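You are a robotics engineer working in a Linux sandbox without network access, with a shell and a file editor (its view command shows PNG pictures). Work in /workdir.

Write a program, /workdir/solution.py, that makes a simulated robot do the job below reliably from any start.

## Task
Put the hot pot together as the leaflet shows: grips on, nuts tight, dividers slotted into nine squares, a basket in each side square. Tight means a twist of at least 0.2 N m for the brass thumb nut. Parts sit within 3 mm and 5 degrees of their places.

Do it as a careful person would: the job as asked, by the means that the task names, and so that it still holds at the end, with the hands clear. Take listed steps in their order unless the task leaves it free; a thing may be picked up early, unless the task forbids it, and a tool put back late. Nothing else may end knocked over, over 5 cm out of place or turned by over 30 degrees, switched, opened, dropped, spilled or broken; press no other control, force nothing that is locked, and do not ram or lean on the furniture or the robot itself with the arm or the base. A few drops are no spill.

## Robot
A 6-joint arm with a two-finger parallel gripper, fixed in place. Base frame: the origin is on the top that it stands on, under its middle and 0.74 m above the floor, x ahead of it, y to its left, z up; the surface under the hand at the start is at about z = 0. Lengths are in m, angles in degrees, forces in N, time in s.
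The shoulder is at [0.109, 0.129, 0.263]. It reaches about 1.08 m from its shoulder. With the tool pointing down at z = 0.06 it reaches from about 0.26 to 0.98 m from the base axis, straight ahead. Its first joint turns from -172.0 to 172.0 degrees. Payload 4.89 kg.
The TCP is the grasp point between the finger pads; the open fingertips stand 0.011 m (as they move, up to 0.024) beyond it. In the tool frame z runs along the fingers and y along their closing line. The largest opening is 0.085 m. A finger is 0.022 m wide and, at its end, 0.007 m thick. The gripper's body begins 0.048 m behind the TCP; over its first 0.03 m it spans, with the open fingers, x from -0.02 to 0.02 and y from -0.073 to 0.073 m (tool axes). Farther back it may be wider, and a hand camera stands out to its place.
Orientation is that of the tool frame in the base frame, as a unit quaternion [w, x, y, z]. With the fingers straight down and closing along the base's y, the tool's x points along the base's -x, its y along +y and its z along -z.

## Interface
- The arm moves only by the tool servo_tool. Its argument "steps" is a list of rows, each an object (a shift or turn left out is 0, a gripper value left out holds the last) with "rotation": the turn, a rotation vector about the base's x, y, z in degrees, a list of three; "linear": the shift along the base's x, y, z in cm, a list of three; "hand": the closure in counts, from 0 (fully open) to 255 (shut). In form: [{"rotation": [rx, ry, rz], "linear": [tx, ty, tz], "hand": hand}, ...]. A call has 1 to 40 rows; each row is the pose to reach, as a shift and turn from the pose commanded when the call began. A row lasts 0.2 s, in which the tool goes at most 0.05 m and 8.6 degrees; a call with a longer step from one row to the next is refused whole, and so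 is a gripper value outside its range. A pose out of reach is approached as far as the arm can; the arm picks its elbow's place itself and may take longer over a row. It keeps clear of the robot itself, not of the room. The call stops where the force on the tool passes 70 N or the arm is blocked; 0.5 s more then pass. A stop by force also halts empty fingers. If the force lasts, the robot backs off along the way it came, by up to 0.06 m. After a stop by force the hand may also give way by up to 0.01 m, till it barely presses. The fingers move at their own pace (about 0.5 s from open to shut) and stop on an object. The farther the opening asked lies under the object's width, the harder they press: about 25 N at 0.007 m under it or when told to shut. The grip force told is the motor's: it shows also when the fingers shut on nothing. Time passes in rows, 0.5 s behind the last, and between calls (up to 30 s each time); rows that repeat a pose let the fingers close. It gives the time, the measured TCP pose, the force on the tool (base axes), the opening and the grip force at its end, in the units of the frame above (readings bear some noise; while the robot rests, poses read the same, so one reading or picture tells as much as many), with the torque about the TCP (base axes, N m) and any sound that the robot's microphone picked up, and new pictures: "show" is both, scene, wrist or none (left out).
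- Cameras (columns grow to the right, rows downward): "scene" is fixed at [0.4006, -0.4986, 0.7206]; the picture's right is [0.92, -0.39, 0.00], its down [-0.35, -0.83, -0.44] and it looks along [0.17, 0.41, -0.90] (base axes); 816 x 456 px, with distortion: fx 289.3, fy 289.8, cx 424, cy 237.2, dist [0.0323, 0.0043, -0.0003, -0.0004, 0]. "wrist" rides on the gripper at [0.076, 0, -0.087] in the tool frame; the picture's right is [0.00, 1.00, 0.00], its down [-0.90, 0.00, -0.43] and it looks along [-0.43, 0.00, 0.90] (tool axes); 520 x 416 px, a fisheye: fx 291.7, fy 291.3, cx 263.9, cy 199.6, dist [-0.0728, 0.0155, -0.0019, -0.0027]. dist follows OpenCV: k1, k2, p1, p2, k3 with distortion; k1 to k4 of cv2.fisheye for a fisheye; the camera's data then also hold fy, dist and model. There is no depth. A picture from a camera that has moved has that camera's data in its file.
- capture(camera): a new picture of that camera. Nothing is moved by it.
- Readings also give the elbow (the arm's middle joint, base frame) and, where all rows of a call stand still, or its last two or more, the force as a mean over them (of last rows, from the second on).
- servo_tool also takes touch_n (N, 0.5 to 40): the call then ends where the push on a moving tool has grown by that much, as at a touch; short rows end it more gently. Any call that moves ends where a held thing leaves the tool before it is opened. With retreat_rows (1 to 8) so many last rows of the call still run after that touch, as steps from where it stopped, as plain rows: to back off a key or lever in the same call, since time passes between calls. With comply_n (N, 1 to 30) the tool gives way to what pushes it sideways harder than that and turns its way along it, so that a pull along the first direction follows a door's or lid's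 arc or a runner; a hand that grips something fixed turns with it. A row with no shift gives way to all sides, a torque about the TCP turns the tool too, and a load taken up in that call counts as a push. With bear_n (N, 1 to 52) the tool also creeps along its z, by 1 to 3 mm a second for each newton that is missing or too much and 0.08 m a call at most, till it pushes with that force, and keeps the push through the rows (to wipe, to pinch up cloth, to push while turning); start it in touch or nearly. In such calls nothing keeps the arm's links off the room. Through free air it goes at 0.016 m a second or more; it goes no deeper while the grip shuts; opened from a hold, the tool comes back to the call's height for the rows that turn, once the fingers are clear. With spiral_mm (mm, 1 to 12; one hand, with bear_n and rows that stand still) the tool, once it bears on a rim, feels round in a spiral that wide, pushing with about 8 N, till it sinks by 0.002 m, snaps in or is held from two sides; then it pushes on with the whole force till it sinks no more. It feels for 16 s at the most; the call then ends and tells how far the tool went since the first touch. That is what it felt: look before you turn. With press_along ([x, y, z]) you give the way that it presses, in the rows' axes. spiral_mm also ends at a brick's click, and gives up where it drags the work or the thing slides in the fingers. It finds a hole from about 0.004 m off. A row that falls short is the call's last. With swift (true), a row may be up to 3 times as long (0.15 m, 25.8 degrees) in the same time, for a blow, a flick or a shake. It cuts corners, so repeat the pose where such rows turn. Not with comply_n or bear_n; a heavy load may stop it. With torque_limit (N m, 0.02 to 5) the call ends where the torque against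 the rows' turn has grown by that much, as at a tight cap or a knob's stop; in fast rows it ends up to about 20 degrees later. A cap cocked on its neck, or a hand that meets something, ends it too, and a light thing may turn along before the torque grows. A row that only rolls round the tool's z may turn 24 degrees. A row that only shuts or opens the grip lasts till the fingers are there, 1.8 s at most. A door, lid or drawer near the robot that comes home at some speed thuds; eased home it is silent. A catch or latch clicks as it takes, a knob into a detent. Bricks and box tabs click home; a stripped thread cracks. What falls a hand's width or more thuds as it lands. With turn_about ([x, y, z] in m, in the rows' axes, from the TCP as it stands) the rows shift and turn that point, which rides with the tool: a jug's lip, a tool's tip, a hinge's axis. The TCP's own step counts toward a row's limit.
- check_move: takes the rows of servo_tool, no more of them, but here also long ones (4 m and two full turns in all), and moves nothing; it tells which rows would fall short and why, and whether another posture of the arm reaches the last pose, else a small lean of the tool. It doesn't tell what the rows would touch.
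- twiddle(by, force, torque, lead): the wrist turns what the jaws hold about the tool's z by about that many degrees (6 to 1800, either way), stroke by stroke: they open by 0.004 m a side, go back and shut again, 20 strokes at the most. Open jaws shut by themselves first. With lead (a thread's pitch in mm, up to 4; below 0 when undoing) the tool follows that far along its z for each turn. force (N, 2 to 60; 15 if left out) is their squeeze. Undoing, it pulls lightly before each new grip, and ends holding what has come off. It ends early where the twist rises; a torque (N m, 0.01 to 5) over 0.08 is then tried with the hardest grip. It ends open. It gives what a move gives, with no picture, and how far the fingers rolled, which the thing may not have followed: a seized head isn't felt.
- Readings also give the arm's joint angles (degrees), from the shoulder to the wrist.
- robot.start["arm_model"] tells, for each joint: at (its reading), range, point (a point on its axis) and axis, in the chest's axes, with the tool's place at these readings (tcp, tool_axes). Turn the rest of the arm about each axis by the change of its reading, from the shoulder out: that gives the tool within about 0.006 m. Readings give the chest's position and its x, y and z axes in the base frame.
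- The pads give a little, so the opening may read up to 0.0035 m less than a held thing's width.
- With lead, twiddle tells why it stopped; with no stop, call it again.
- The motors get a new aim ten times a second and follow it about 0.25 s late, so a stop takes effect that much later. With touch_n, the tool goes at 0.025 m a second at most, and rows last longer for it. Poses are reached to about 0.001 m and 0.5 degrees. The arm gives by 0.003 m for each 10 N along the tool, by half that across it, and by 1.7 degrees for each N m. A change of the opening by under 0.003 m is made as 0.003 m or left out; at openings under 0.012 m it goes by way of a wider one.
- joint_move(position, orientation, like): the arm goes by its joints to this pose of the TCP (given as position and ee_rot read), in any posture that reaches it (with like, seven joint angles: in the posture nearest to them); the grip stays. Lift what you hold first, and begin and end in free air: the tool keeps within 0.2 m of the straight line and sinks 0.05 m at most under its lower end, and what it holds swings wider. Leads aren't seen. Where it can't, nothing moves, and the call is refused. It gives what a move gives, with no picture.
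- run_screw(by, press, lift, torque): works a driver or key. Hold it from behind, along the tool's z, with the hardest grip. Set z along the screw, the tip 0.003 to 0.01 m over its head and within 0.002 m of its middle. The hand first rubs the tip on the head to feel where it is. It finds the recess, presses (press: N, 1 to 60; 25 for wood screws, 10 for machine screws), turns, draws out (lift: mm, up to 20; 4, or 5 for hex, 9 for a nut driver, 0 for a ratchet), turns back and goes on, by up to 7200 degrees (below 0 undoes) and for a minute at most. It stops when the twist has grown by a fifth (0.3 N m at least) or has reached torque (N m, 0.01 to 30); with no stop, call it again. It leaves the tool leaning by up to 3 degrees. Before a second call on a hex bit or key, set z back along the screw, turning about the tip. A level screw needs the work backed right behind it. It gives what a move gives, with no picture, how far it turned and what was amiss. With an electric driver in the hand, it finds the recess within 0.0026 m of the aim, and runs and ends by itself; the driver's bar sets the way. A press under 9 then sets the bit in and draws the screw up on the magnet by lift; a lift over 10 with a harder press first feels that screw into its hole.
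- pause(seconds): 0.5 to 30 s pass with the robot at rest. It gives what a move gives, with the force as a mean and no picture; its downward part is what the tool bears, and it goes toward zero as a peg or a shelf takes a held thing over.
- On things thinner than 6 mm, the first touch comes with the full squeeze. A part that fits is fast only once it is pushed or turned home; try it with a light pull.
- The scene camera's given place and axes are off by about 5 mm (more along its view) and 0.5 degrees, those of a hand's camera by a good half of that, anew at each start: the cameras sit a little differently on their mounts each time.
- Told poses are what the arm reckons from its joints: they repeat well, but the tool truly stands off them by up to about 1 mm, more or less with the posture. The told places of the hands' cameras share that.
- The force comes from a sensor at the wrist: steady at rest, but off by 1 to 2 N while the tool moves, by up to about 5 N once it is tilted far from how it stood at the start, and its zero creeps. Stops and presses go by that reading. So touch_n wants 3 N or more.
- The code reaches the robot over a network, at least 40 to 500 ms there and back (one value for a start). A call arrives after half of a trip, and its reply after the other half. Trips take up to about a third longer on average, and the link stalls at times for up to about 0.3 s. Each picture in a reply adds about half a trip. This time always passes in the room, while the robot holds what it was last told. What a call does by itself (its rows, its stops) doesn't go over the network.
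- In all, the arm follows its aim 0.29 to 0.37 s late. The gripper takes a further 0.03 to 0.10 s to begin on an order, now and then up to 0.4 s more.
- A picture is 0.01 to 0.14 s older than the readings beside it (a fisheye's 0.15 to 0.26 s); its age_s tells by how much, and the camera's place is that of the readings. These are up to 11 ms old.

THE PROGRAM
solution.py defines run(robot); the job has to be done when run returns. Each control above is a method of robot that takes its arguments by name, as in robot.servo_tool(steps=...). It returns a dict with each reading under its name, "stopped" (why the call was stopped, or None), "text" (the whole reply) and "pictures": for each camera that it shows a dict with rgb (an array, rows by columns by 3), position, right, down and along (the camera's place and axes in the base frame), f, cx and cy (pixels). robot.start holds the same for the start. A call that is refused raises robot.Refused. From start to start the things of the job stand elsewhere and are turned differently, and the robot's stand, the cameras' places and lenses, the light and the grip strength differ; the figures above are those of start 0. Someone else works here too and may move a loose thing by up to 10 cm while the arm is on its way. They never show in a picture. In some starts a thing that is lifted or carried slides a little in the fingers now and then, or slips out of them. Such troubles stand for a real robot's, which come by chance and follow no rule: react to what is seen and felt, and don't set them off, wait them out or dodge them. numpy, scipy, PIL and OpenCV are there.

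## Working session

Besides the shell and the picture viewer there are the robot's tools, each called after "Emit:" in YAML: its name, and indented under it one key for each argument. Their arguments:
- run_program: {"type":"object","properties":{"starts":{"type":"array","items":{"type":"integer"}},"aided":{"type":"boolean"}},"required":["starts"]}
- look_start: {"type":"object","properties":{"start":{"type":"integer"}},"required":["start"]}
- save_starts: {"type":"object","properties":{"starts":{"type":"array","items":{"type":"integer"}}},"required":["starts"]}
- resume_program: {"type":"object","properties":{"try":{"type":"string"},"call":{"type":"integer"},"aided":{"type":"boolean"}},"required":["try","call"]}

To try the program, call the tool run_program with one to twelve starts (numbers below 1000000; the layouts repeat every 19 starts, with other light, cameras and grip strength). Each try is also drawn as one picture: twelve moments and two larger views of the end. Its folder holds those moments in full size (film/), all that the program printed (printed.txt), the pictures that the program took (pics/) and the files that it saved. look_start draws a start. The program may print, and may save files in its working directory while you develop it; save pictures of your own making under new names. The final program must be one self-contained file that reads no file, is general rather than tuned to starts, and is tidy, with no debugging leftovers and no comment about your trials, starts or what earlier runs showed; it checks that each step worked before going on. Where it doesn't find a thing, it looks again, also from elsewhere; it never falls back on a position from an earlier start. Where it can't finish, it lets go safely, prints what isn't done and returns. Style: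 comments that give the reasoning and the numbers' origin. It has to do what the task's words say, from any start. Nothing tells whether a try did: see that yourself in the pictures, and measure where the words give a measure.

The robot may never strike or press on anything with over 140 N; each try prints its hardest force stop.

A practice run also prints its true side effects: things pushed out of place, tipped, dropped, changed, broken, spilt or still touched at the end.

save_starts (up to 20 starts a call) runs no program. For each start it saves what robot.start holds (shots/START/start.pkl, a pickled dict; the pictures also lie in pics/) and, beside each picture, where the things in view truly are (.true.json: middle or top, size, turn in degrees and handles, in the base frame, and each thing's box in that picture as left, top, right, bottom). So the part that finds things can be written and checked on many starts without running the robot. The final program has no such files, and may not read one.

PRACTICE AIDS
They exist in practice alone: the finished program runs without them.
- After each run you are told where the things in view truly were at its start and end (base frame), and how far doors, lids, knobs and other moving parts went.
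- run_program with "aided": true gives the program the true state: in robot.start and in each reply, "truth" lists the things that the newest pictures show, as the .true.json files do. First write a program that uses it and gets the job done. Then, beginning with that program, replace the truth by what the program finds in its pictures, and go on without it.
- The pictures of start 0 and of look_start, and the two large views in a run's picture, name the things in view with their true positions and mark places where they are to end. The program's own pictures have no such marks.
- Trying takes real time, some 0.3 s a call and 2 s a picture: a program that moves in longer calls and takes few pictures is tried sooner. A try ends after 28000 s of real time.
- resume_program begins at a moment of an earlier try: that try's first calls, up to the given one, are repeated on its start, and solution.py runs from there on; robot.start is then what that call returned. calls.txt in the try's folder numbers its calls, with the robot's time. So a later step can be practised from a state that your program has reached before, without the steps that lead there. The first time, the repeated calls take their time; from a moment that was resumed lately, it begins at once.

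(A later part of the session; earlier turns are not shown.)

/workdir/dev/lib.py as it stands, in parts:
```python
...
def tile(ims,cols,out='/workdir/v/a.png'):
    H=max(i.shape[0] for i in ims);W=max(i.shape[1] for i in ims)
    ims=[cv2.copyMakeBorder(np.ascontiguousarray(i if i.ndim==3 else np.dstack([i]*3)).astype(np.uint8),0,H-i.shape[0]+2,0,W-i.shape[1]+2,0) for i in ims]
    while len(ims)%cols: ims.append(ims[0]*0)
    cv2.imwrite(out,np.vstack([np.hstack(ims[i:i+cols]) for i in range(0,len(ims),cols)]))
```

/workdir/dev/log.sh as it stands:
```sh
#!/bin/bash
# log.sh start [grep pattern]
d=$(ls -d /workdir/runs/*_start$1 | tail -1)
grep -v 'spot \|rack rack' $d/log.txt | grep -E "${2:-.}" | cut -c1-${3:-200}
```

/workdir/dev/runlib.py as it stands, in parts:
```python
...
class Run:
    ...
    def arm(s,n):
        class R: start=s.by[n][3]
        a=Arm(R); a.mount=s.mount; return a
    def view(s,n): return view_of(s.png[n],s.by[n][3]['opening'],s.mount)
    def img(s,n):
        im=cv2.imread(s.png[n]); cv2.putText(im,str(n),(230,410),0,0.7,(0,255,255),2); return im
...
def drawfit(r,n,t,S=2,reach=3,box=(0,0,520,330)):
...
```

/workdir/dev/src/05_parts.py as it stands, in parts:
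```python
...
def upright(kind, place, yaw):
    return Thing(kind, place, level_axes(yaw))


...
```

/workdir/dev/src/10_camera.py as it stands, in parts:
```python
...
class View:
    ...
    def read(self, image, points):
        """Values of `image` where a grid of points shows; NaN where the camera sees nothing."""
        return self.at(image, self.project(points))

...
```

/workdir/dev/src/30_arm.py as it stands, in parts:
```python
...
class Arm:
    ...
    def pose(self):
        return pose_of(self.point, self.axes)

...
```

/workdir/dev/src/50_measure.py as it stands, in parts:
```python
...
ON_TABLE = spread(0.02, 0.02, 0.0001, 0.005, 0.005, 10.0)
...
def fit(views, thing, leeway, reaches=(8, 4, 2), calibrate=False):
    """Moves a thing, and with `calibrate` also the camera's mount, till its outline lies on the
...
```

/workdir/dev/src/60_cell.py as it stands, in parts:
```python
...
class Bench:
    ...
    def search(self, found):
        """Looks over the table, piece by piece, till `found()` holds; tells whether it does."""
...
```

View /workdir/v/a.png

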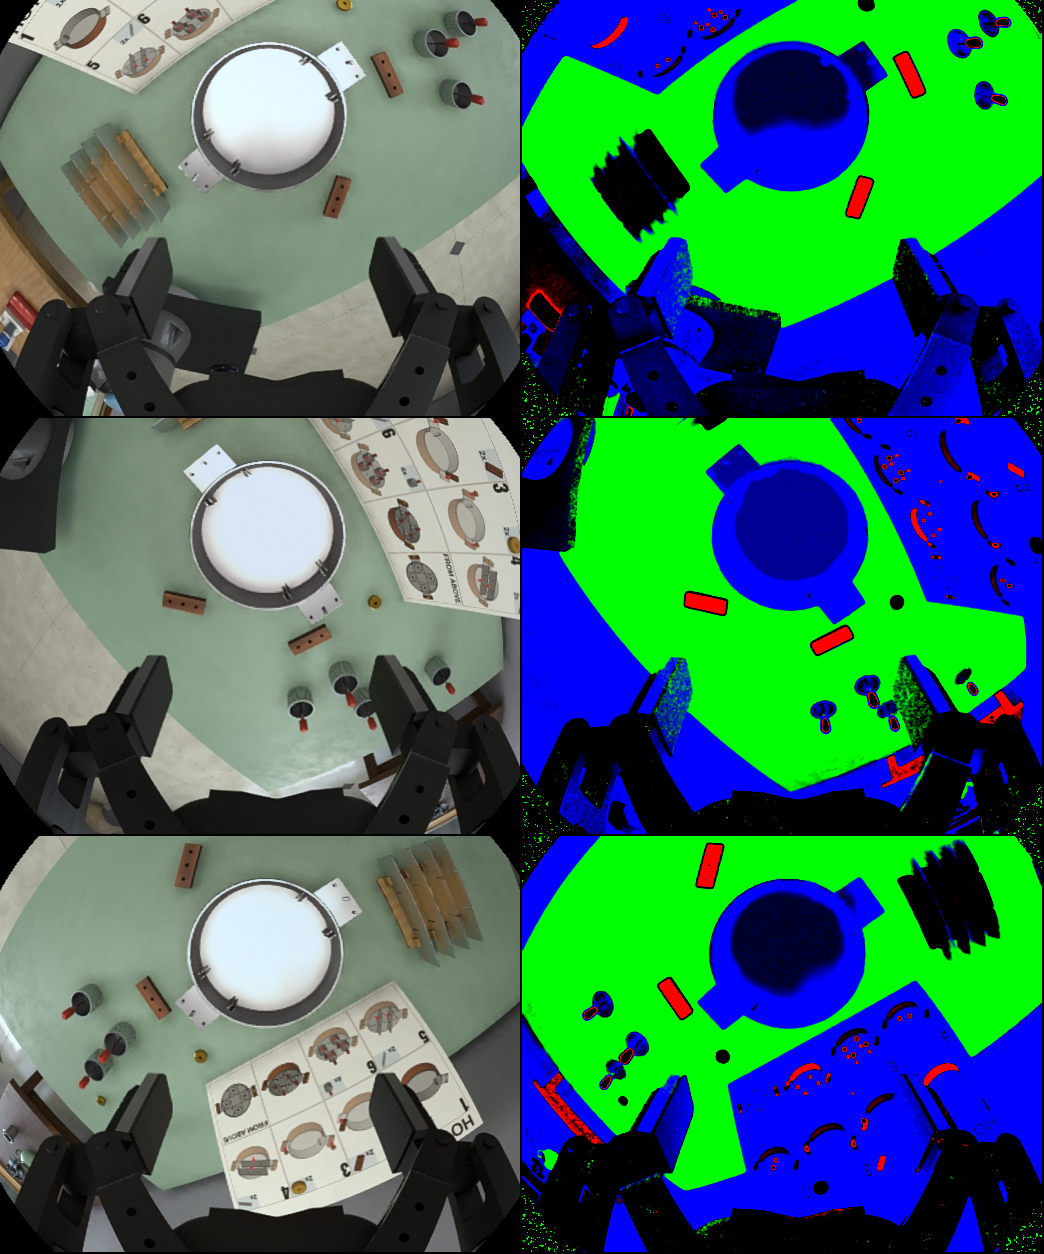

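```bash
cd /workdir; cat dev/src/50_measure.py; dev/log.sh 57 | awk '/== divider/{c++} c>=2' | head -120 | cut -c1-170
```

```text
# ---------------------------------------------------------------------------------- measuring

def circle(radius, count, middle_x=0.0):
    """Points on a level circle, and the outward direction at each."""
    out = heading(np.arange(count) * 360.0 / count)
    return out * radius + [middle_x, 0.0, 0.0], out


def sides(start, end, outward, count):
    """Points on a level line and on its mirror image through the origin."""
    points, out = np.linspace([*start, 0.0], [*end, 0.0], count), np.tile([*outward, 0.0], (count, 1))
    return np.vstack([points, -points]), np.vstack([out, -out])


def silhouette(eye, curve, low, high, rounding=0.0):
    """The outline of an upright prism with rounded edges: its lower edge where a side faces the
    eye, else its upper one. Rows of (point, direction along the edge, direction outward)."""
    points, out = curve
    facing = ((eye - points) * out).sum(1) > 0
    core = points - rounding * out + np.where(facing, low + rounding, high - rounding)[:, None] * UP
    along = np.cross(UP, out)
    normal = unit(np.cross(along, core - eye))
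    normal *= np.sign((normal * out).sum(1))[:, None]
    return np.stack([core + rounding * normal, along, normal], 1)


def hole(eye, radius, middle_x, top):
    points, out = circle(radius, 16, middle_x)
    return silhouette(eye, (points, -out), top, top)


def pot_outline(eye, grips):
    """The rim where the table shows behind it, and what is bare of the lugs. The first grip
    goes on the lug at +x."""
    points, out = circle(RIM_RADIUS, 180)
    clear = (out @ eye < RIM_RADIUS - 0.016) & (np.abs(points[:, 1]) > LUG_HALF_WIDTH)
    curves = [sides((0.121, y), (0.157, y), (0, np.sign(y)), 28) for y in (LUG_HALF_WIDTH, -LUG_HALF_WIDTH)]
    curves.append(sides((LUG_END, -0.029), (LUG_END, 0.029), (1, 0), 24))
    lugs = np.vstack([silhouette(eye, curve, LUG_TOP - 0.003, LUG_TOP) for curve in curves])
    x = lugs[:, 0, 0]
    bare = (np.abs(x) < STUD_X - GRIP_HALF[1] - 0.002) | (grips == 0) | ((grips == 1) & (x < 0))
    return np.vstack([silhouette(eye, (points[clear], out[clear]), 0.0, RIM_TOP, 0.0064), lugs[bare]])


def grip_outline(eye):
    x, y = GRIP_HALF
    curves = [sides((0.004 - x, y), (x - 0.004, y), (0, 1), 24), sides((x, 0.003 - y), (x, y - 0.003), (1, 0), 16)]
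    return np.vstack([silhouette(eye, curve, 0.0, GRIP_HEIGHT) for curve in curves]
                     + [hole(eye, 0.0032 if k else 0.0036, k * HOLE_PITCH, GRIP_HEIGHT) for k in (-1, 0, 1)])


def nut_outline(eye):
    return np.vstack([silhouette(eye, circle(NUT_RADIUS, 64), NUT_COLLAR, NUT_HEIGHT, 0.001),
                      hole(eye, 0.003, 0.0, NUT_HEIGHT)])


def knob_outline(eye):
    return silhouette(eye, circle(KNOB_RADIUS, 36), KNOB_FOOT, KNOB_TOP, 0.006)


def basket_outline(eye):
    rim = silhouette(eye, circle(BASKET_RADIUS, 96), BASKET_RIM - 0.0024, BASKET_RIM, 0.0012)
    return np.vstack([knob_outline(eye), rim])


# For each kind: its outline, a mix of red, green and blue that is higher on it than beside it,
# and the least step in that mix that counts as its edge (about a third of the step in good light).
NOT_GREEN = (0.5, -1.0, 0.5)
POT_KINDS = ("pot", "pot with one grip", "pot with two grips")
OUTLINES = {**{kind: (functools.partial(pot_outline, grips=grips), NOT_GREEN, 9.0)
               for grips, kind in enumerate(POT_KINDS)},
            "grip": (grip_outline, (1.0, -1.0, 0.0), 8.0),
            "nut": (nut_outline, (1.0, 0.0, -1.0), 14.0),
            "basket": (basket_outline, (1.0, -1.0, 0.0), 10.0),
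            "knob": (knob_outline, (1.0, -1.0, 0.0), 15.0)}


def trace(view, thing, reach):
    """Looks for the thing's outline within `reach` pixels of where it should show. Returns the
    outline's points that were found, the pixels and normals there, and how many were in sight."""
    outline, mix, least = OUTLINES[thing.kind]
    points, along, out = np.moveaxis(outline((view.place - thing.place) @ thing.axes), 1, 0)
    pixels = view.project(thing.point(points))
    tangent = unit(view.project(thing.point(points + 1e-4 * along)) - pixels)
    normal = tangent[:, ::-1] * [1, -1]
    normal *= np.sign(((view.project(thing.point(points + 1e-4 * out)) - pixels) * normal).sum(1))[:, None]

    offsets = np.arange(-reach - 4.0, reach + 4.1, 0.5)
    across = pixels[:, None] + normal[:, None] * offsets[:, None]
    image = np.where(view.burnt, np.nan, view.rgb @ np.float32(mix))
    profile = np.mean([view.at(image, across + side * tangent[:, None]) for side in (-1, 0, 1)], axis=0)
    in_sight = np.isfinite(profile[:, np.abs(offsets) < 4.1]).all(1)

    # The edge is the strongest step down; its place follows from the area under that step.
    windows = np.lib.stride_tricks.sliding_window_view(profile, 17, axis=1)
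    drop = np.nan_to_num(windows[..., 2:8].mean(-1) - windows[..., 9:15].mean(-1), nan=-1.0)
    best = drop.argmax(1)
    window = windows[np.arange(len(best)), best]
    inside, outside = window[:, 1:4].mean(1), window[:, 13:16].mean(1)
    step = np.maximum(inside - outside, 1e-6)
    shift = 0.5 * (((window[:, 4:13] - outside[:, None]) / step[:, None]).sum(1) - 4.5)
    found = (step > least) & (np.abs(shift) < 1.0)
    edges = pixels + normal * (offsets[best + 8] + shift)[:, None]
    return points[found], edges[found], normal[found], in_sight.sum()


def spread(x, y, z, about_x, about_y, about_z):
    """How far a thing may be from where it is thought to be, along and about its own axes."""
    return np.array([x, y, z, *np.radians([about_x, about_y, about_z])])


ON_TABLE = spread(0.02, 0.02, 0.0001, 0.005, 0.005, 10.0)
MOUNT = spread(0.003, 0.003, 0.003, 0.3, 0.3, 0.3)     # as the robot's description gives it


def softened(miss):
    """A miss as it counts in a least-squares fit in which the large ones hardly matter."""
    return np.sign(miss) * np.sqrt(np.log1p(miss ** 2))


def fit(views, thing, leeway, reaches=(8, 4, 2), calibrate=False):
    """Moves a thing, and with `calibrate` also the camera's mount, till its outline lies on the
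    edges in the pictures. Returns the thing, the share of the outline that then lies within a
    pixel of an edge, and the mount."""
    scale = np.concatenate([leeway, MOUNT]) if calibrate else leeway
    state = np.zeros(len(scale))
    for reach in reaches:
        traces = [trace(view, thing.moved(state * scale), reach) for view in views]

        def misses(state):
            moved = thing.moved(state * scale)
            for view in views if calibrate else ():
                view.set_mount(state[6:] * MOUNT)
            return np.concatenate([((view.project(moved.point(points)) - edges) * normals).sum(1)
                                   for view, (points, edges, normals, _) in zip(views, traces)])

        def costs(state):
            # Edges are good to about half a pixel; those much farther off are someone else's.
            soft = max(0.5, reach / 5)
            return np.concatenate([softened(misses(state) / soft), state])

        state = least_squares(costs, state, max_nfev=25).x
    share = (np.abs(misses(state)) < 1.0).sum() / max(20, sum(t[3] for t in traces))
    return thing.moved(state * scale), share, (state * scale)[6:]


def top_edge(view, divider, along):
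    """Colours across a divider's top edge, 5 mm to either side, at these places along it. The
    band lies at the foot of the 3 mm chamfers, where the divider has its full length."""
    x, y = np.meshgrid(along, np.arange(-0.005, 0.0051, 0.0005))
    points = divider.point(np.stack([x, y, np.full_like(x, DIVIDER_HEIGHT - 0.003)], -1))
    return np.stack([view.read(view.rgb[..., channel], points) for channel in range(3)], -1)


def divider_shift(view, divider, ends=(1, -1)):
    """How far along itself a divider stands from where it is thought to be, by the given ends of
    its top edge, and how plainly (0 to 1) they show. The edge differs from both its sides."""
    shifts = np.arange(-0.034, 0.0341, 0.00025)
    step = np.repeat([1.0, -1.0], 16) / 16             # 4 mm of edge, then 4 mm without
    scores = []
    for end in ends:
        band = top_edge(view, divider, end * DIVIDER_HALF + shifts)
        band = np.stack([band.mean(-1), 3.0 * band @ NOT_GREEN], -1)
        contrast = np.minimum(*[np.linalg.norm(band[7:14] - side, axis=-1) for side in (band[:7], band[14:])])
        shows = ramp(contrast.max(0), 12.0, 36.0)
        scores.append(np.nan_to_num(np.correlate(shows, end * step, "valid")))
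    score = (np.mean(scores, 0) + np.min(scores, 0)) / 2
    best = score.argmax()
    return shifts[best + 15] + 0.000125, score[best]


def slots_up(view, divider, ends=(1, -1)):
    """Whether the top edge is broken at the slots towards these ends. An open slot shows the wooden
    rack, and has under half of the steel's blue; a mere reflection seldom takes a quarter."""
    def dip(end):
        along = end * SLOT_X + np.arange(-0.012, 0.0121, 0.0005)
        blue = np.convolve(np.nan_to_num(top_edge(view, divider, along)[6:15, :, 2]).max(0), np.ones(3) / 3, "valid")
        return 1.0 - blue[13:-13].min() / max(1.0, min(blue[:8].mean(), blue[-8:].mean()))

    note('dip', [dip(end) for end in ends])  #DBG
    return np.mean([dip(end) for end in ends]) > 0.3


[229 832.0] == divider False None
[232 837.9] divider divider[879.6,-204.0,10.0 yaw 77.50 tilt 0.0,0.0] 0.7588
[232 837.9] divider divider[840.2,-195.7,10.0 yaw 77.50 tilt 0.0,0.0] 0.773
[232 837.9] divider divider[801.4,-186.7,10.0 yaw 77.50 tilt 0.0,0.0] 0.8424
[232 837.9] dip (0.6382 0.6507)
[232 837.9] dip (-0.02384 -0.005275)
[232 837.9] dip (0.09847 -0.02782)
[235 847.9] hover -0.375 0.9677
[235 847.9] dip (0.6533)
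[241 859.8] grasp divider[879.6,-204.0,10.0 yaw 77.50 tilt 0.0,0.0] 180 -20 0.0019 [   0.88   -0.21    0.07 -102.84  -19.93   -0.14]
[244 866.9] pot pot with two grips[579.6,-307.1,0.4 yaw 0.25 tilt 0.0,0.0] 0.9262 [-0.3157  0.2017  0.3645]
[249 878.1]   STOP servo_tool stopped in row 21: touch (0.5753 -0.3419 0.1044) (3.4 0.2 0.6) 0.0019
[249 878.1] lowered 43.01 (3.4 0.2 0.6)
[250 879.7]   STOP servo_tool stopped in row 4: touch (0.5755 -0.3415 0.1022) (2.6 0.7 -1.1) 0.0019
[250 879.7] lowered 40.81 (2.6 0.7 -1.1)
[251 897.1] spiral [ 4.69  5.38 32.41] (the tool went since the first touch: [0.0029, 0.0044, -0.0052])
[253 900.0]   STOP servo_tool stopped in row 3: touch (0.5791 -0.3372 0.0939) (-2.6 -1.2 1.4) 0.0019
[253 900.0] lowered 32.51 (-2.6 -1.2 1.4)
[256 905.3] pot pot with two grips[580.6,-304.4,0.1 yaw 1.46 tilt 0.0,0.0] 1 [0.97 2.76 0.12]
[263 919.3]   STOP servo_tool stopped in row 17: touch (0.5766 -0.3404 0.1114) (0.3 -0.3 -0.5) 0.0019
[263 919.3] lowered 50.01 (0.3 -0.3 -0.5)
[264 921.0]   STOP servo_tool stopped in row 5: touch (0.5776 -0.34 0.1076) (0.1 0.4 -0.2) 0.0019
[264 921.0] lowered 46.21 (0.1 0.4 -0.2)
[265 923.3]   STOP servo_tool stopped in row 8: touch (0.5768 -0.3398 0.0975) (0.4 -0.3 -0.6) 0.0019
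[265 923.3] lowered 36.11 (0.4 -0.3 -0.6)
[266 940.0]   STOP servo_tool stopped in row 5: it sank and bears again, or is held from two sides (0.5746 -0.335 0.0574) (0.2 0.2 1.9) 0.0019
[266 940.0] spiral [-1.55  5.01 -3.99] (the tool went since the first touch: [-0.002, 0.0051, -0.0329])
[268 942.8]   STOP servo_tool stopped in row 3: touch (0.5748 -0.3347 0.0573) (0.1 0.3 2.5) 0.0019
[268 942.8] lowered -4.094 (0.1 0.3 2.5)
[273 955.1]   STOP servo_tool stopped in row 21: touch (0.581 -0.3372 0.0855) (0.7 -0.2 0.7) 0
[273 955.1] lowered -0.4396 (0.7 -0.2 0.7)
[274 956.9] == divider False None
[277 963.0] divider divider[840.4,-195.8,10.0 yaw 77.50 tilt 0.0,0.0] 0.7431
[277 963.0] divider divider[801.4,-187.2,10.0 yaw 77.50 tilt 0.0,0.0] 0.8323
[277 963.0] dip (0.0428 -0.0108)
[277 963.0] dip (0.00138 -0.05546)
[280 972.4] hover 0.125 0.9669
[280 972.4] dip (-0.02917)
[286 984.3] grasp divider[840.4,-195.8,10.0 yaw 77.50 tilt 0.0,0.0] 180 -20 0.0019 [   0.84   -0.2     0.07 -102.17  -19.74   -0.11]
[289 990.4] pot pot with two grips[580.2,-306.2,0.1 yaw 1.32 tilt -0.0,-0.0] 0.9915 [-0.45 -1.87  0.11]
[294 1002.6]   STOP servo_tool stopped in row 26: touch (0.6161 -0.3093 0.0897) (1.3 1.1 1) 0.0019
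[294 1002.6] lowered 28.42 (1.3 1.1 1)
[295 1003.8]   STOP servo_tool stopped in row 3: touch (0.6158 -0.3092 0.0896) (1.1 1.3 1.1) 0.0019
[295 1003.8] lowered 28.32 (1.1 1.3 1.1)
[296 1021.2] spiral [-1.44  1.92 24.42] (the tool went since the first touch: [-0.0018, 0.0021, -0.0038])
[298 1024.0]   STOP servo_tool stopped in row 3: touch (0.6142 -0.3064 0.0857) (1.5 -3.2 0.3) 0.0019
[298 1024.0] lowered 24.42 (1.5 -3.2 0.3)
[301 1029.3] pot pot with two grips[580.8,-305.7,0.1 yaw 1.58 tilt -0.0,-0.0] 1 [0.5965 0.5654 0.0829]
[308 1042.9]   STOP servo_tool stopped in row 15: touch (0.6155 -0.3072 0.116) (1.1 1.4 -0.1) 0.0019
[308 1042.9] lowered 54.72 (1.1 1.4 -0.1)
[309 1044.2]   STOP servo_tool stopped in row 3: touch (0.6156 -0.3071 0.1156) (0.8 1 -0.4) 0.0019
[309 1044.2] lowered 54.32 (0.8 1 -0.4)
[310 1048.6]   STOP servo_tool stopped in row 5: it sank and bears again, or is held from two sides (0.6145 -0.3061 0.0858) (0.7 1.6 1.4) 0.0019
[310 1048.6] spiral [-1.65  2.29 24.52] (the tool went since the first touch: [-0.0013, 0.0008, -0.0293])
[312 1051.6]   STOP servo_tool stopped in row 3: touch (0.6145 -0.3062 0.0857) (1.5 0.6 0.8) 0.0019
[312 1051.6] lowered 24.42 (1.5 0.6 0.8)
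[315 1056.8] pot pot with two grips[580.9,-305.5,-0.1 yaw 1.66 tilt -0.0,0.0] 1 [ 0.1418  0.2052 -0.0561]
[322 1070.5]   STOP servo_tool stopped in row 15: touch (0.6166 -0.3079 0.1169) (0.6 2.3 -0.2) 0.0019
[322 1070.5] lowered 55.62 (0.6 2.3 -0.2)
[323 1071.7]   STOP servo_tool stopped in row 3: touch (0.6168 -0.308 0.1169) (0.9 1.4 0.1) 0.0019
[323 1071.7] lowered 55.62 (0.9 1.4 0.1)
[324 1075.8]   STOP servo_tool stopped in row 5: it sank and bears again, or is held from two sides (0.6142 -0.3036 0.1017) (0.5 0.1 -0.1) 0.0019
[324 1075.8] spiral [-2.09  4.54 40.42] (the tool went since the first touch: [-0.0022, 0.0042, -0.015])
[326 1078.7]   STOP servo_tool stopped in row 4: touch (0.6139 -0.3037 0.1012) (1 0.4 0.9) 0.0019
[326 1078.7] lowered 39.92 (1 0.4 0.9)
[329 1084.1] pot pot with two grips[580.7,-305.6,0.1 yaw 1.56 tilt -0.0,-0.0] 1.007 [-0.2378 -0.1323  0.0768]
[336 1099.2]   STOP servo_tool stopped in row 23: touch (0.6166 -0.309 0.0989) (1.4 0.6 1.3) 0.0019
[336 1099.2] lowered 37.62 (1.4 0.6 1.3)
[337 1100.5]   STOP servo_tool stopped in row 3: touch (0.6166 -0.309 0.0988) (1.8 0.7 0.7) 0.0019
[337 1100.5] lowered 37.52 (1.8 0.7 0.7)
[338 1117.9] spiral [-1.15 -0.37 35.52] (the tool went since the first touch: [-0.0018, 0.0004, -0.002])
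[340 1120.7]   STOP servo_tool stopped in row 3: touch (0.6149 -0.3086 0.0969) (1.5 -2.8 0.4) 0.0019
[340 1120.7] lowered 35.62 (1.5 -2.8 0.4)
[341 1122.5] TROUBLE the divider does not go into its place
[341 1122.5] == divider True None
[347 1135.9]   STOP servo_tool stopped in row 14: touch (0.7014 0.0313 0.0548) (1.6 0.1 -0.7) 0.0019
[347 1135.9] lowered -2.482 (1.6 0.1 -0.7)
[347 1135.9] set down [  0.7    0.03   0.05 -60.4  -20.17   0.15] -2.482
[351 1141.7] anew -1.625 0.9694
[356 1149.7] grasp divider[700.8,33.1,0.0 yaw -240.35 tilt 0.0,0.0] 180 -25 0.0019 [  0.7    0.03   0.06 -60.47 -25.02   0.42]
[357 1151.6] == divider False None
[359 1156.1] pot pot with two grips[583.0,-306.3,0.1 yaw 1.19 tilt -0.0,0.0] 0.9913 [ 2.29 -0.7   0.07]
[364 1166.1]   STOP servo_tool stopped in row 15: touch (0.618 -0.3098 0.1165) (1.8 2 0.4) 0.0019
[364 1166.1] lowered 55.6 (1.8 2 0.4)
[365 1167.4]   STOP servo_tool stopped in row 3: touch (0.618 -0.3099 0.1166) (1.6 1.8 0.9) 0.0019
[365 1167.4] lowered 55.7 (1.6 1.8 0.9)
[366 1171.7]   STOP servo_tool stopped in row 5: it sank and bears again, or is held from two sides (0.6177 -0.3087 0.0887) (1.8 0.8 1) 0.0019
[366 1171.7] spiral [-0.64  1.74 27.8 ] (the tool went since the first touch: [-0.0005, 0.0016, -0.028])
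[368 1174.6]   STOP servo_tool stopped in row 3: touch (0.6177 -0.3086 0.0885) (2.2 0.8 1) 0.0019
[368 1174.6] lowered 27.6 (2.2 0.8 1)
[371 1180.0] pot pot with two grips[583.2,-306.3,0.0 yaw 1.10 tilt -0.0,-0.0] 1 [ 0.2706 -0.0047  0.044 ]
[378 1193.9]   STOP servo_tool stopped in row 15: touch (0.6187 -0.3092 0.116) (2.1 2.4 0.5) 0.0019
[378 1193.9] lowered 55.1 (2.1 2.4 0.5)
[379 1195.3]   STOP servo_tool stopped in row 3: touch (0.619 -0.3092 0.1158) (1.6 1.8 0.4) 0.0019
[379 1195.3] lowered 54.9 (1.6 1.8 0.4)
[380 1200.2]   STOP servo_tool stopped in row 5: it sank and bears again, or is held from two sides (0.617 -0.3084 0.0868) (1.8 0.7 1.4) 0.0019
[380 1200.2] spiral [-1.6  2.1 25.9] (the tool went since the first touch: [-0.0019, 0.0008, -0.0289])
[382 1203.2]   STOP servo_tool stopped in row 4: touch (0.6169 -0.3085 0.0866) (1.2 0.5 0.9) 0.0019
[382 1203.2] lowered 25.7 (1.2 0.5 0.9)
[385 1208.7] pot pot with two grips[583.2,-306.0,-0.0 yaw 1.17 tilt -0.0,-0.0] 1 [ 0.0163  0.3412 -0.0196]
[392 1222.6]   STOP servo_tool stopped in row 16: touch (0.6181 -0.3099 0.1141) (0.9 1.9 -0.3) 0.0019
[392 1222.6] lowered 53.2 (0.9 1.9 -0.3)
[393 1224.0]   STOP servo_tool stopped in row 3: touch (0.618 -0.3098 0.1123) (1.7 0.8 -1) 0.0019
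[393 1224.0] lowered 51.4 (1.7 0.8 -1)
[394 1232.8]   STOP servo_tool stopped in row 5: it sank and bears again, or is held from two sides (0.6193 -0.3134 0.0603) (2.1 0.1 1.4) 0.0019
[394 1232.8] spiral [ 0.67 -3.28 -0.6 ] (the tool went since the first touch: [0.001, -0.0032, -0.0267])
[396 1235.8]   STOP servo_tool stopped in row 4: touch (0.6194 -0.3131 0.0603) (1.8 0.9 0.8) 0.0019
[396 1235.8] lowered -0.6024 (1.8 0.9 0.8)
[401 1248.1]   STOP servo_tool stopped in row 21: touch (0.6163 -0.3052 0.0856) (0.3 -0.5 1.8) 0
[401 1248.1] lowered -0.3396 (0.3 -0.5 1.8)
[402 1249.9] == divider False None
[405 1255.7] divider divider[801.8,-186.5,10.0 yaw 77.50 tilt 0.0,0.0] 0.8787
[405 1255.7] dip (-0.07249 -0.05292)
[408 1263.2] hover -0.875 0.9703
[408 1263.2] dip (-0.007445)
[414 1275.1] grasp divider[801.8,-186.5,10.0 yaw 77.50 tilt 0.0,0.0] 180 -20 0.0019 [   0.8    -0.19    0.07 -102.7   -19.92    0.  ]
[417 1281.3] pot pot with two grips[584.5,-309.9,0.1 yaw 0.37 tilt 0.0,-0.0] 0.9826 [ 1.25 -3.91  0.13]
[420 1290.4]   STOP servo_tool stopped in row 26: touch (0.548 -0.3131 0.0895) (1.3 0.8 1.3) 0.0019
[420 1290.4] lowered 28.71 (1.3 0.8 1.3)
[421 1291.7]   STOP servo_tool stopped in row 3: touch (0.5479 -0.3131 0.0895) (2.1 1.2 1.1) 0.0019
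```

```bash
cd /workdir; dev/log.sh 57 | awk '/== divider/{c++} c==1' | cut -c1-170; python3 - <<'E'
exec(open('/workdir/dev/runlib.py').read())
r=Run('57'); print([n for n in r.png if 190<n<300])
ns=[n for n in r.png if 200<n<292]
ims=[cv2.resize(r.img(n)[0:330,60:460],None,fx=1.5,fy=1.5,interpolation=cv2.INTER_CUBIC) for n in (244,256,258,289) if n in r.png]
tile(ims,2)
E
```

```text
[203 768.2] == divider False None
[206 774.8] divider divider[840.2,-196.0,10.0 yaw 77.50 tilt 0.0,0.0] 0.7088
[206 774.8] divider divider[879.4,-204.8,10.0 yaw 77.50 tilt 0.0,0.0] 0.6441
[206 774.8] divider divider[918.6,-212.7,10.0 yaw 77.50 tilt 0.0,0.0] 0.8219
[206 774.8] divider divider[801.2,-186.7,10.0 yaw 77.50 tilt 0.0,0.0] 0.852
[206 774.8] dip (-0.06694 0.03719)
[206 774.8] dip (0.6809 0.713)
[206 774.8] dip (0.5996 0.6183)
[206 774.8] dip (0.0337 -0.1297)
[209 784.2] hover -0.375 0.9743
[209 784.2] dip (0.6757)
[215 796.2] grasp divider[918.6,-212.7,10.0 yaw 77.50 tilt 0.0,0.0] 180 -20 0.0019 [   0.92   -0.22    0.07 -102.2   -19.88    0.08]
[218 803.2] pot pot with two grips[580.0,-307.3,0.1 yaw 1.43 tilt -0.0,-0.0] 0.9245 [-1.67  0.29  0.1 ]
[223 818.0]   STOP servo_tool stopped in row 39: touch (0.574 -0.2704 0.0618) (-0.1 0.2 2.4) 0.0019
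[223 818.0] lowered -0.09167 (-0.1 0.2 2.4)
[228 830.3]   STOP servo_tool stopped in row 22: touch (0.579 -0.2687 0.0857) (0.6 -0.5 2) 0
[228 830.3] lowered -0.2396 (0.6 -0.5 2)
[206, 209, 218, 232, 235, 244, 256, 258, 277, 280, 289]
```

View /workdir/v/a.png

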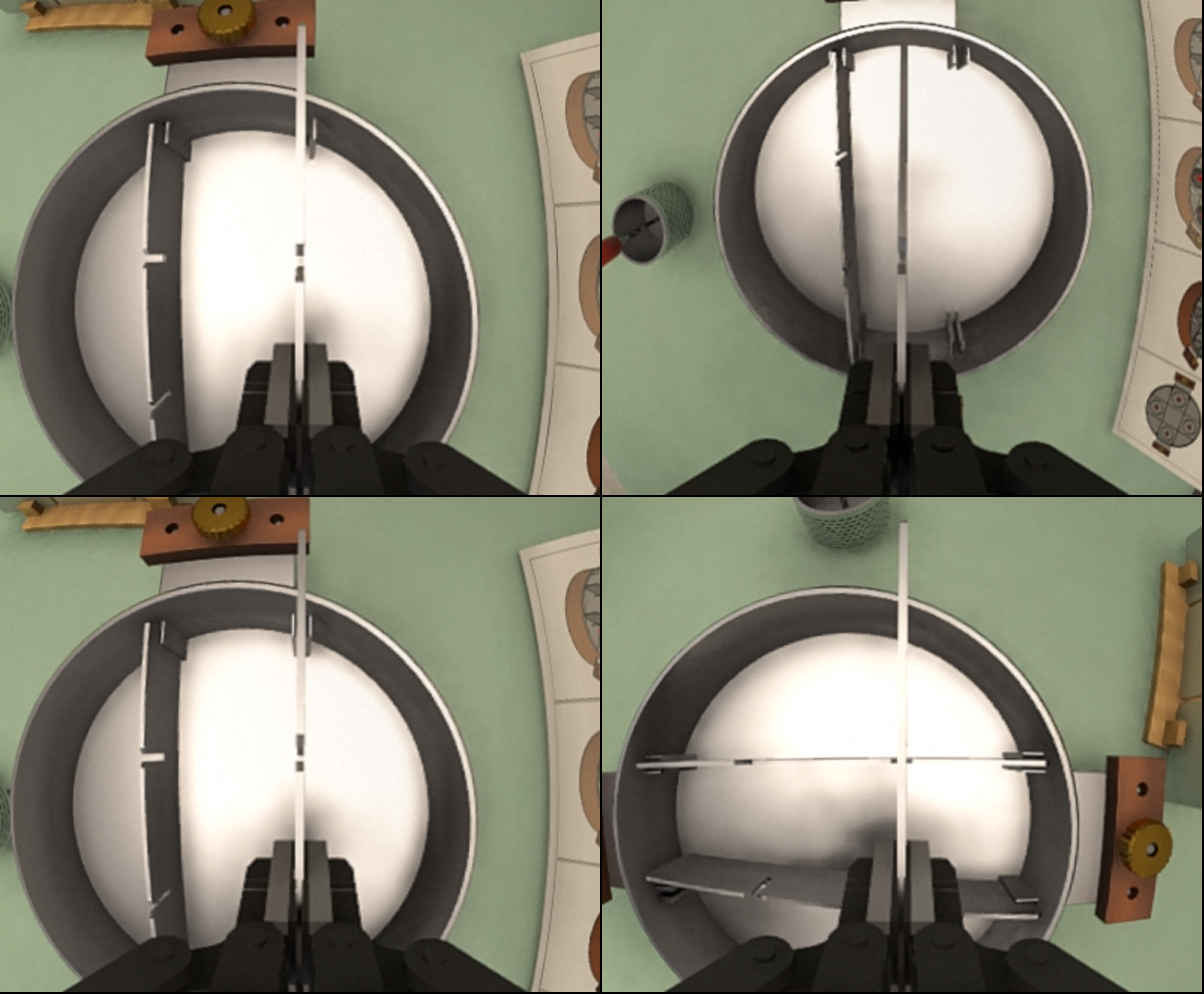

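```bash
cd /workdir; cat > dev/t_a.py <<'E'
exec(open('/workdir/dev/runlib.py').read())
def note(*a): pass
r=Run('57'); print(dev:=[l for l in open('/workdir/runs/024_start57/log.txt') if 'bias' in l or 'calib' in l])
pot=upright('pot with two grips',[.580,-.307,0],1.4)
ims=[]
for n in (218,244,256,258,289):
    v=r.view(n); a=r.arm(n)
    p,s,_=fit([v],pot,ON_TABLE)
    v2=copy.copy(v); v2.free=v.free.copy(); v2.free[:,252:268]=False
    p2,s2,_=fit([v2],pot,ON_TABLE)
    print(n,p.place*1e3,round(p.yaw,2),round(s,2),'|',p2.place*1e3,round(p2.yaw,2),round(s2,2),'tool',a.pose)
    if n in (244,258): ims.append(drawfit(r,n,p,3,2,(130,0,260,130)))
tile(ims,2)
for n in range(243,270):
    c=r.by[n]; print(n,c[1],{k:v for k,v in c[2].items() if k!='steps'},r.arm(n).pose.round(4),c[3]['ft_force'],c[3]['ft_torque'])
E
python3 dev/t_a.py
```

```text
['[26 62.0] calib pot[580.8,-305.6,0.0 yaw 0.33 tilt 0.0,0.0] 0.9757 [2.2  0.68 3.49] [-0.1501  0.0253 -0.3448] leaflet[555.0,-505.0,0.0 yaw -84.00 tilt 0.0,0.0] wall[553.0,-735.0,0.0 yaw -90.50 tilt 0.0,0.0]\n', '[26 62.0] bias [-0.7194  0.4539  0.    ]\n']
218 [ 579.9718 -307.314     0.1047] 1.43 0.92 | [ 579.934  -307.3264    0.1022] 1.44 0.99 tool [   0.575    -0.2712    0.146  -178.4581  -20.1667   -0.1577]
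244 [ 579.6529 -307.1104    0.3657] 0.25 0.93 | [ 579.6808 -307.1239    0.3835] 1.28 0.99 tool [   0.5753   -0.3425    0.145  -178.1639  -19.9252    0.1428]
256 [ 580.6222 -304.3521    0.1198] 1.46 1.0 | [ 580.6222 -304.3521    0.1198] 1.46 1.0 tool [   0.5701   -0.3068    0.2242 -179.7708   -0.0007    0.3438]
258 [ 580.332  -304.5715    0.3779] -0.67 0.95 | [ 580.34   -304.5617    0.378 ] 1.44 0.99 tool [   0.5765   -0.34      0.145  -178.4407  -19.6938   -0.2707]
289 [ 580.1677 -306.2274    0.1138] 1.32 0.99 | [ 580.1702 -306.2216    0.1134] 1.31 1.0 tool [  0.616   -0.3072   0.1456 -88.6857 -19.9645   0.0156]
243 servo_tool {} [   0.5753   -0.3425    0.1448 -178.1639  -19.9252    0.1428] [0.4, -0.2, 0.2] [0.02, 0.14, -0.03]
244 servo_tool {'show': 'wrist'} [   0.5753   -0.3425    0.145  -178.1639  -19.9252    0.1428] [0.5, -0.2, 0.0] [0.02, 0.15, 0.0]
245 servo_tool {} [   0.5746   -0.3428    0.1453 -179.8019  -19.8105    0.1981] [0.6, -0.3, -0.5] [0.06, 0.14, -0.01]
246 servo_tool {} [  0.5746  -0.3428   0.1449 179.8024 -20.149   -0.1976] [0.2, 0.3, -0.2] [-0.04, 0.11, -0.03]
247 servo_tool {} [   0.574    -0.3436    0.1452 -179.7384  -20.1483   -0.1628] [0.4, -0.2, -0.1] [0.04, 0.12, -0.01]
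248 servo_tool {} [   0.5742   -0.3422    0.1446 -179.3429  -19.8114    0.2343] [0.3, 0.1, -0.1] [0.0, 0.12, -0.02]
249 servo_tool {'touch_n': 6.0} [   0.5753   -0.3419    0.1044 -179.4632  -20.037     0.2542] [3.4, 0.2, 0.6] [0.04, 0.02, -0.05]
250 servo_tool {'touch_n': 6.0} [   0.5755   -0.3415    0.1022 -179.4629  -20.1698    0.2538] [2.6, 0.7, -1.1] [0.03, -0.16, -0.09]
251 servo_tool {'bear_n': 10.0, 'spiral_mm': 2.5, 'press_along': [0, 0, -1]} [   0.5791   -0.3373    0.0938 -178.5387  -17.3735   -0.4552] [-6.2, 0.4, 9.9] [-0.21, 0.07, -0.17]
252 servo_tool {} [   0.5791   -0.3373    0.0938 -179.1324  -17.3764   -0.3645] [-5.9, -0.4, 6.9] [-0.24, -0.02, 0.05]
253 servo_tool {'touch_n': 6.0} [   0.5791   -0.3372    0.0939 -178.8587  -17.3729   -0.6383] [-2.6, -1.2, 1.4] [-0.13, 0.02, 0.02]
254 servo_tool {} [   0.5804   -0.3364    0.1449 -179.205   -17.3797    0.1105] [0.3, 0.0, -1.0] [0.0, 0.07, -0.02]
255 servo_tool {} [   0.5701   -0.3067    0.2241 -179.7708   -0.0007    0.3438] [0.8, -0.2, -1.0] [0.07, 0.1, -0.01]
256 servo_tool {'show': 'wrist'} [   0.5701   -0.3068    0.2242 -179.7708   -0.0007    0.3438] [0.4, -0.1, -1.3] [0.05, 0.05, 0.0]
257 servo_tool {} [   0.5765   -0.34      0.1449 -178.4407  -19.6938   -0.2707] [0.2, -0.1, -0.2] [0.01, 0.11, -0.01]
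258 servo_tool {'show': 'wrist'} [   0.5765   -0.34      0.145  -178.4407  -19.6938   -0.2707] [0.1, -0.2, -0.1] [0.02, 0.09, -0.01]
259 servo_tool {} [   0.5753   -0.34      0.1454 -178.6012  -20.1485   -0.0159] [0.5, 0.0, 0.2] [0.01, 0.16, -0.03]
260 servo_tool {} [   0.577    -0.3401    0.145  -178.6012  -20.1485   -0.0159] [0.1, -0.1, 0.0] [0.02, 0.1, -0.02]
261 servo_tool {} [   0.5753   -0.3397    0.1447 -178.6012  -20.1485   -0.0159] [0.3, -0.5, 0.2] [0.07, 0.14, 0.0]
262 servo_tool {} [   0.5761   -0.3407    0.145  -178.6012  -20.1485   -0.0159] [0.3, 0.1, -0.2] [-0.01, 0.11, -0.01]
263 servo_tool {'touch_n': 6.0} [   0.5766   -0.3404    0.1114 -178.6018  -19.9229   -0.0129] [0.3, -0.3, -0.5] [0.04, 0.1, 0.0]
264 servo_tool {'touch_n': 6.0} [   0.5776   -0.34      0.1076 -178.6018  -19.9229   -0.0129] [0.1, 0.4, -0.2] [-0.05, 0.09, -0.04]
265 servo_tool {'touch_n': 6.0} [   0.5768   -0.3398    0.0975 -178.6018  -19.9229   -0.0129] [0.4, -0.3, -0.6] [0.03, 0.11, 0.01]
266 servo_tool {'bear_n': 10.0, 'spiral_mm': 2.5, 'press_along': [0, 0, -1]} [  0.5746  -0.335    0.0574 177.732  -28.1346  -0.3767] [0.2, 0.2, 1.9] [-0.02, 0.15, -0.02]
267 servo_tool {} [  0.5748  -0.3348   0.058  177.732  -28.1346  -0.3767] [0.3, -0.1, 0.3] [0.0, 0.18, -0.02]
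268 servo_tool {'touch_n': 6.0} [  0.5748  -0.3347   0.0573 177.7318 -28.2457  -0.3743] [0.1, 0.3, 2.5] [0.0, 0.31, -0.03]
269 servo_tool {} [  0.5748  -0.3348   0.0573 177.7318 -28.2457  -0.3743] [0.2, 0.1, 1.7] [-0.01, 0.17, -0.02]
```

View /workdir/v/a.png

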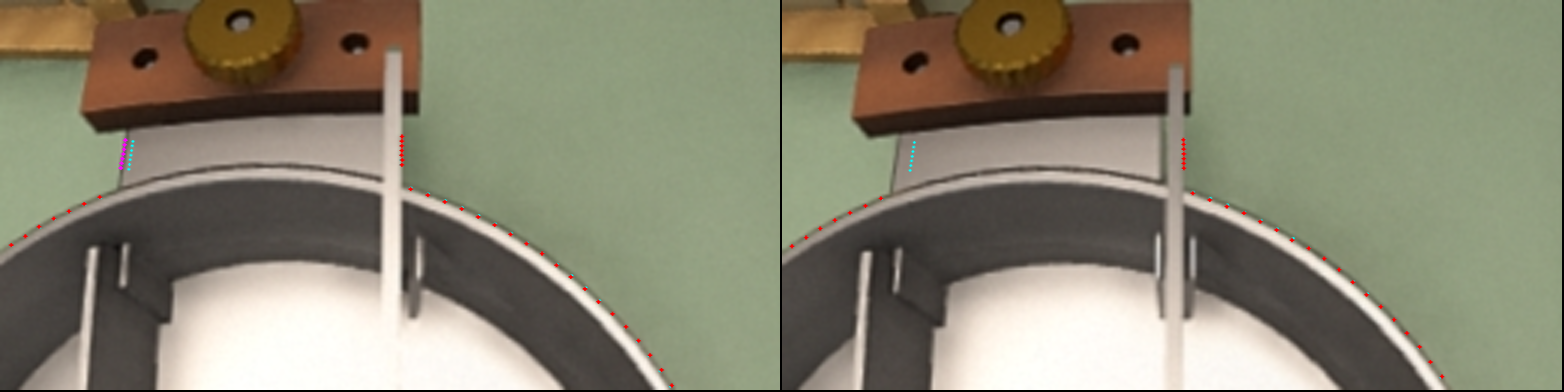

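```bash
cd /workdir; cat > dev/spirals.py <<'E'
import glob,re,sys
for d in sorted(glob.glob('/workdir/runs/0[12]*')):
    if int(d.split('/')[-1][:3])<int(sys.argv[1]) or '024_start57' in d or '023_start38' in d: continue
    try: L=open(d+'/log.txt').read().split('\n')
    except: continue
    kind=None; seq=[]
    def flush():
        if any(s[0]=='S' for s in seq) or (kind=='divider' and len(seq)>2): print(d.split('/')[-1],kind,' '.join(seq)[:200])
    for l in L:
        m=re.search(r'\] == (\w+)',l)
        if m: flush(); kind=m[1]; seq=[]
        m=re.search(r'lowered ([-\d.e]+)',l)
        if m: seq.append(str(round(float(m[1]))))
        m=re.search(r'spiral \[([^\]]+)\]',l)
        if m: seq.append('S('+','.join(f'{float(x):.1f}' for x in m[1].split())+')')
    flush()
E
python3 dev/spirals.py 15; ls runs | wc -l
```

```text
015_start3 a S(2.0,1.2,2.6) S(2.4,1.5,3.0) S(2.2,-0.4,9.5) S(1.4,0.4,9.9) S(1.9,0.1,9.7)
016_start3 a S(0.5,4.3,-2.3)
018_start1 a 7 7 S(2.4,0.8,6.4) 6 9 9 S(2.0,0.6,9.2) 9 9 9 S(1.9,0.6,9.3) 9 9 9 S(2.3,1.0,9.1) 9 12 12 S(1.0,0.8,12.1) 12 12 12 S(1.4,0.9,12.1) 12 12 12 S(2.1,1.1,11.8) 12 12 12 S(0.8,0.9,11.8) 12 12 12 S(1.5,1.0,
018_start4 a 1 5 5 S(2.6,-1.0,1.5)
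018_start9 a 6 6 S(2.5,0.9,5.2) 5 5 5 S(1.7,1.4,4.4) 4 4 5 S(2.8,0.8,3.6) 4 4 4 S(2.5,1.6,2.6) 3 3 3 S(0.5,1.5,2.0)
019_start13 divider 0 58 58 S(-0.4,-2.2,44.9) 45 57 57 S(-0.8,-1.6,44.1) 44 57 57 S(0.1,-2.4,44.7) 45 57 57 S(-0.0,-2.7,44.5) 45 57 57 S(1.3,-2.3,44.4) 44 57 57 S(-8.6,-4.5,46.9) 47 56 56 S(-0.2,1.7,42.9) 43 56 56 S(1.7,
019_start14 nut 0 8 8 S(-1.4,2.9,5.4) 5 6 6 S(-0.1,-2.6,5.1) 5 5 5 S(-0.1,-2.4,5.0) 5 5 5 13 13
019_start16 nut 6 6 S(-0.4,0.3,-0.2) 0 -1
020_start13 grip 26 26 S(-1.0,2.7,-0.0) 0 14 14 S(1.3,0.8,13.7) 14 14 14 S(-3.6,0.3,12.8) 12 15 14 S(2.5,0.6,14.2) 14 16 16 S(-1.2,1.9,15.3) 15 15 15 S(0.7,2.5,15.0) 15 15 15 S(1.8,1.4,15.1) 15
020_start14 divider 46 46 S(1.1,1.4,31.1) 27 26 0 0
021_start49 None 43 41 S(1.9,-0.5,-2.5) -2 0 0 0
022_start7 divider 2 2 -1
022_start9 divider 5 5 -1
024_start58 nut 7 7 S(-0.2,0.2,0.6) 1 0
024_start58 divider 6 6 -1
024_start62 divider 47 49 S(0.5,-0.6,3.1) 3 0
024_start62 divider 44 45 S(-0.2,-1.4,-0.7) -1 0
024_start65 nut 7 7 S(-0.8,0.5,0.4) 0 0
024_start65 divider 46 46 S(-2.3,-2.0,0.1) 0 0
90
```

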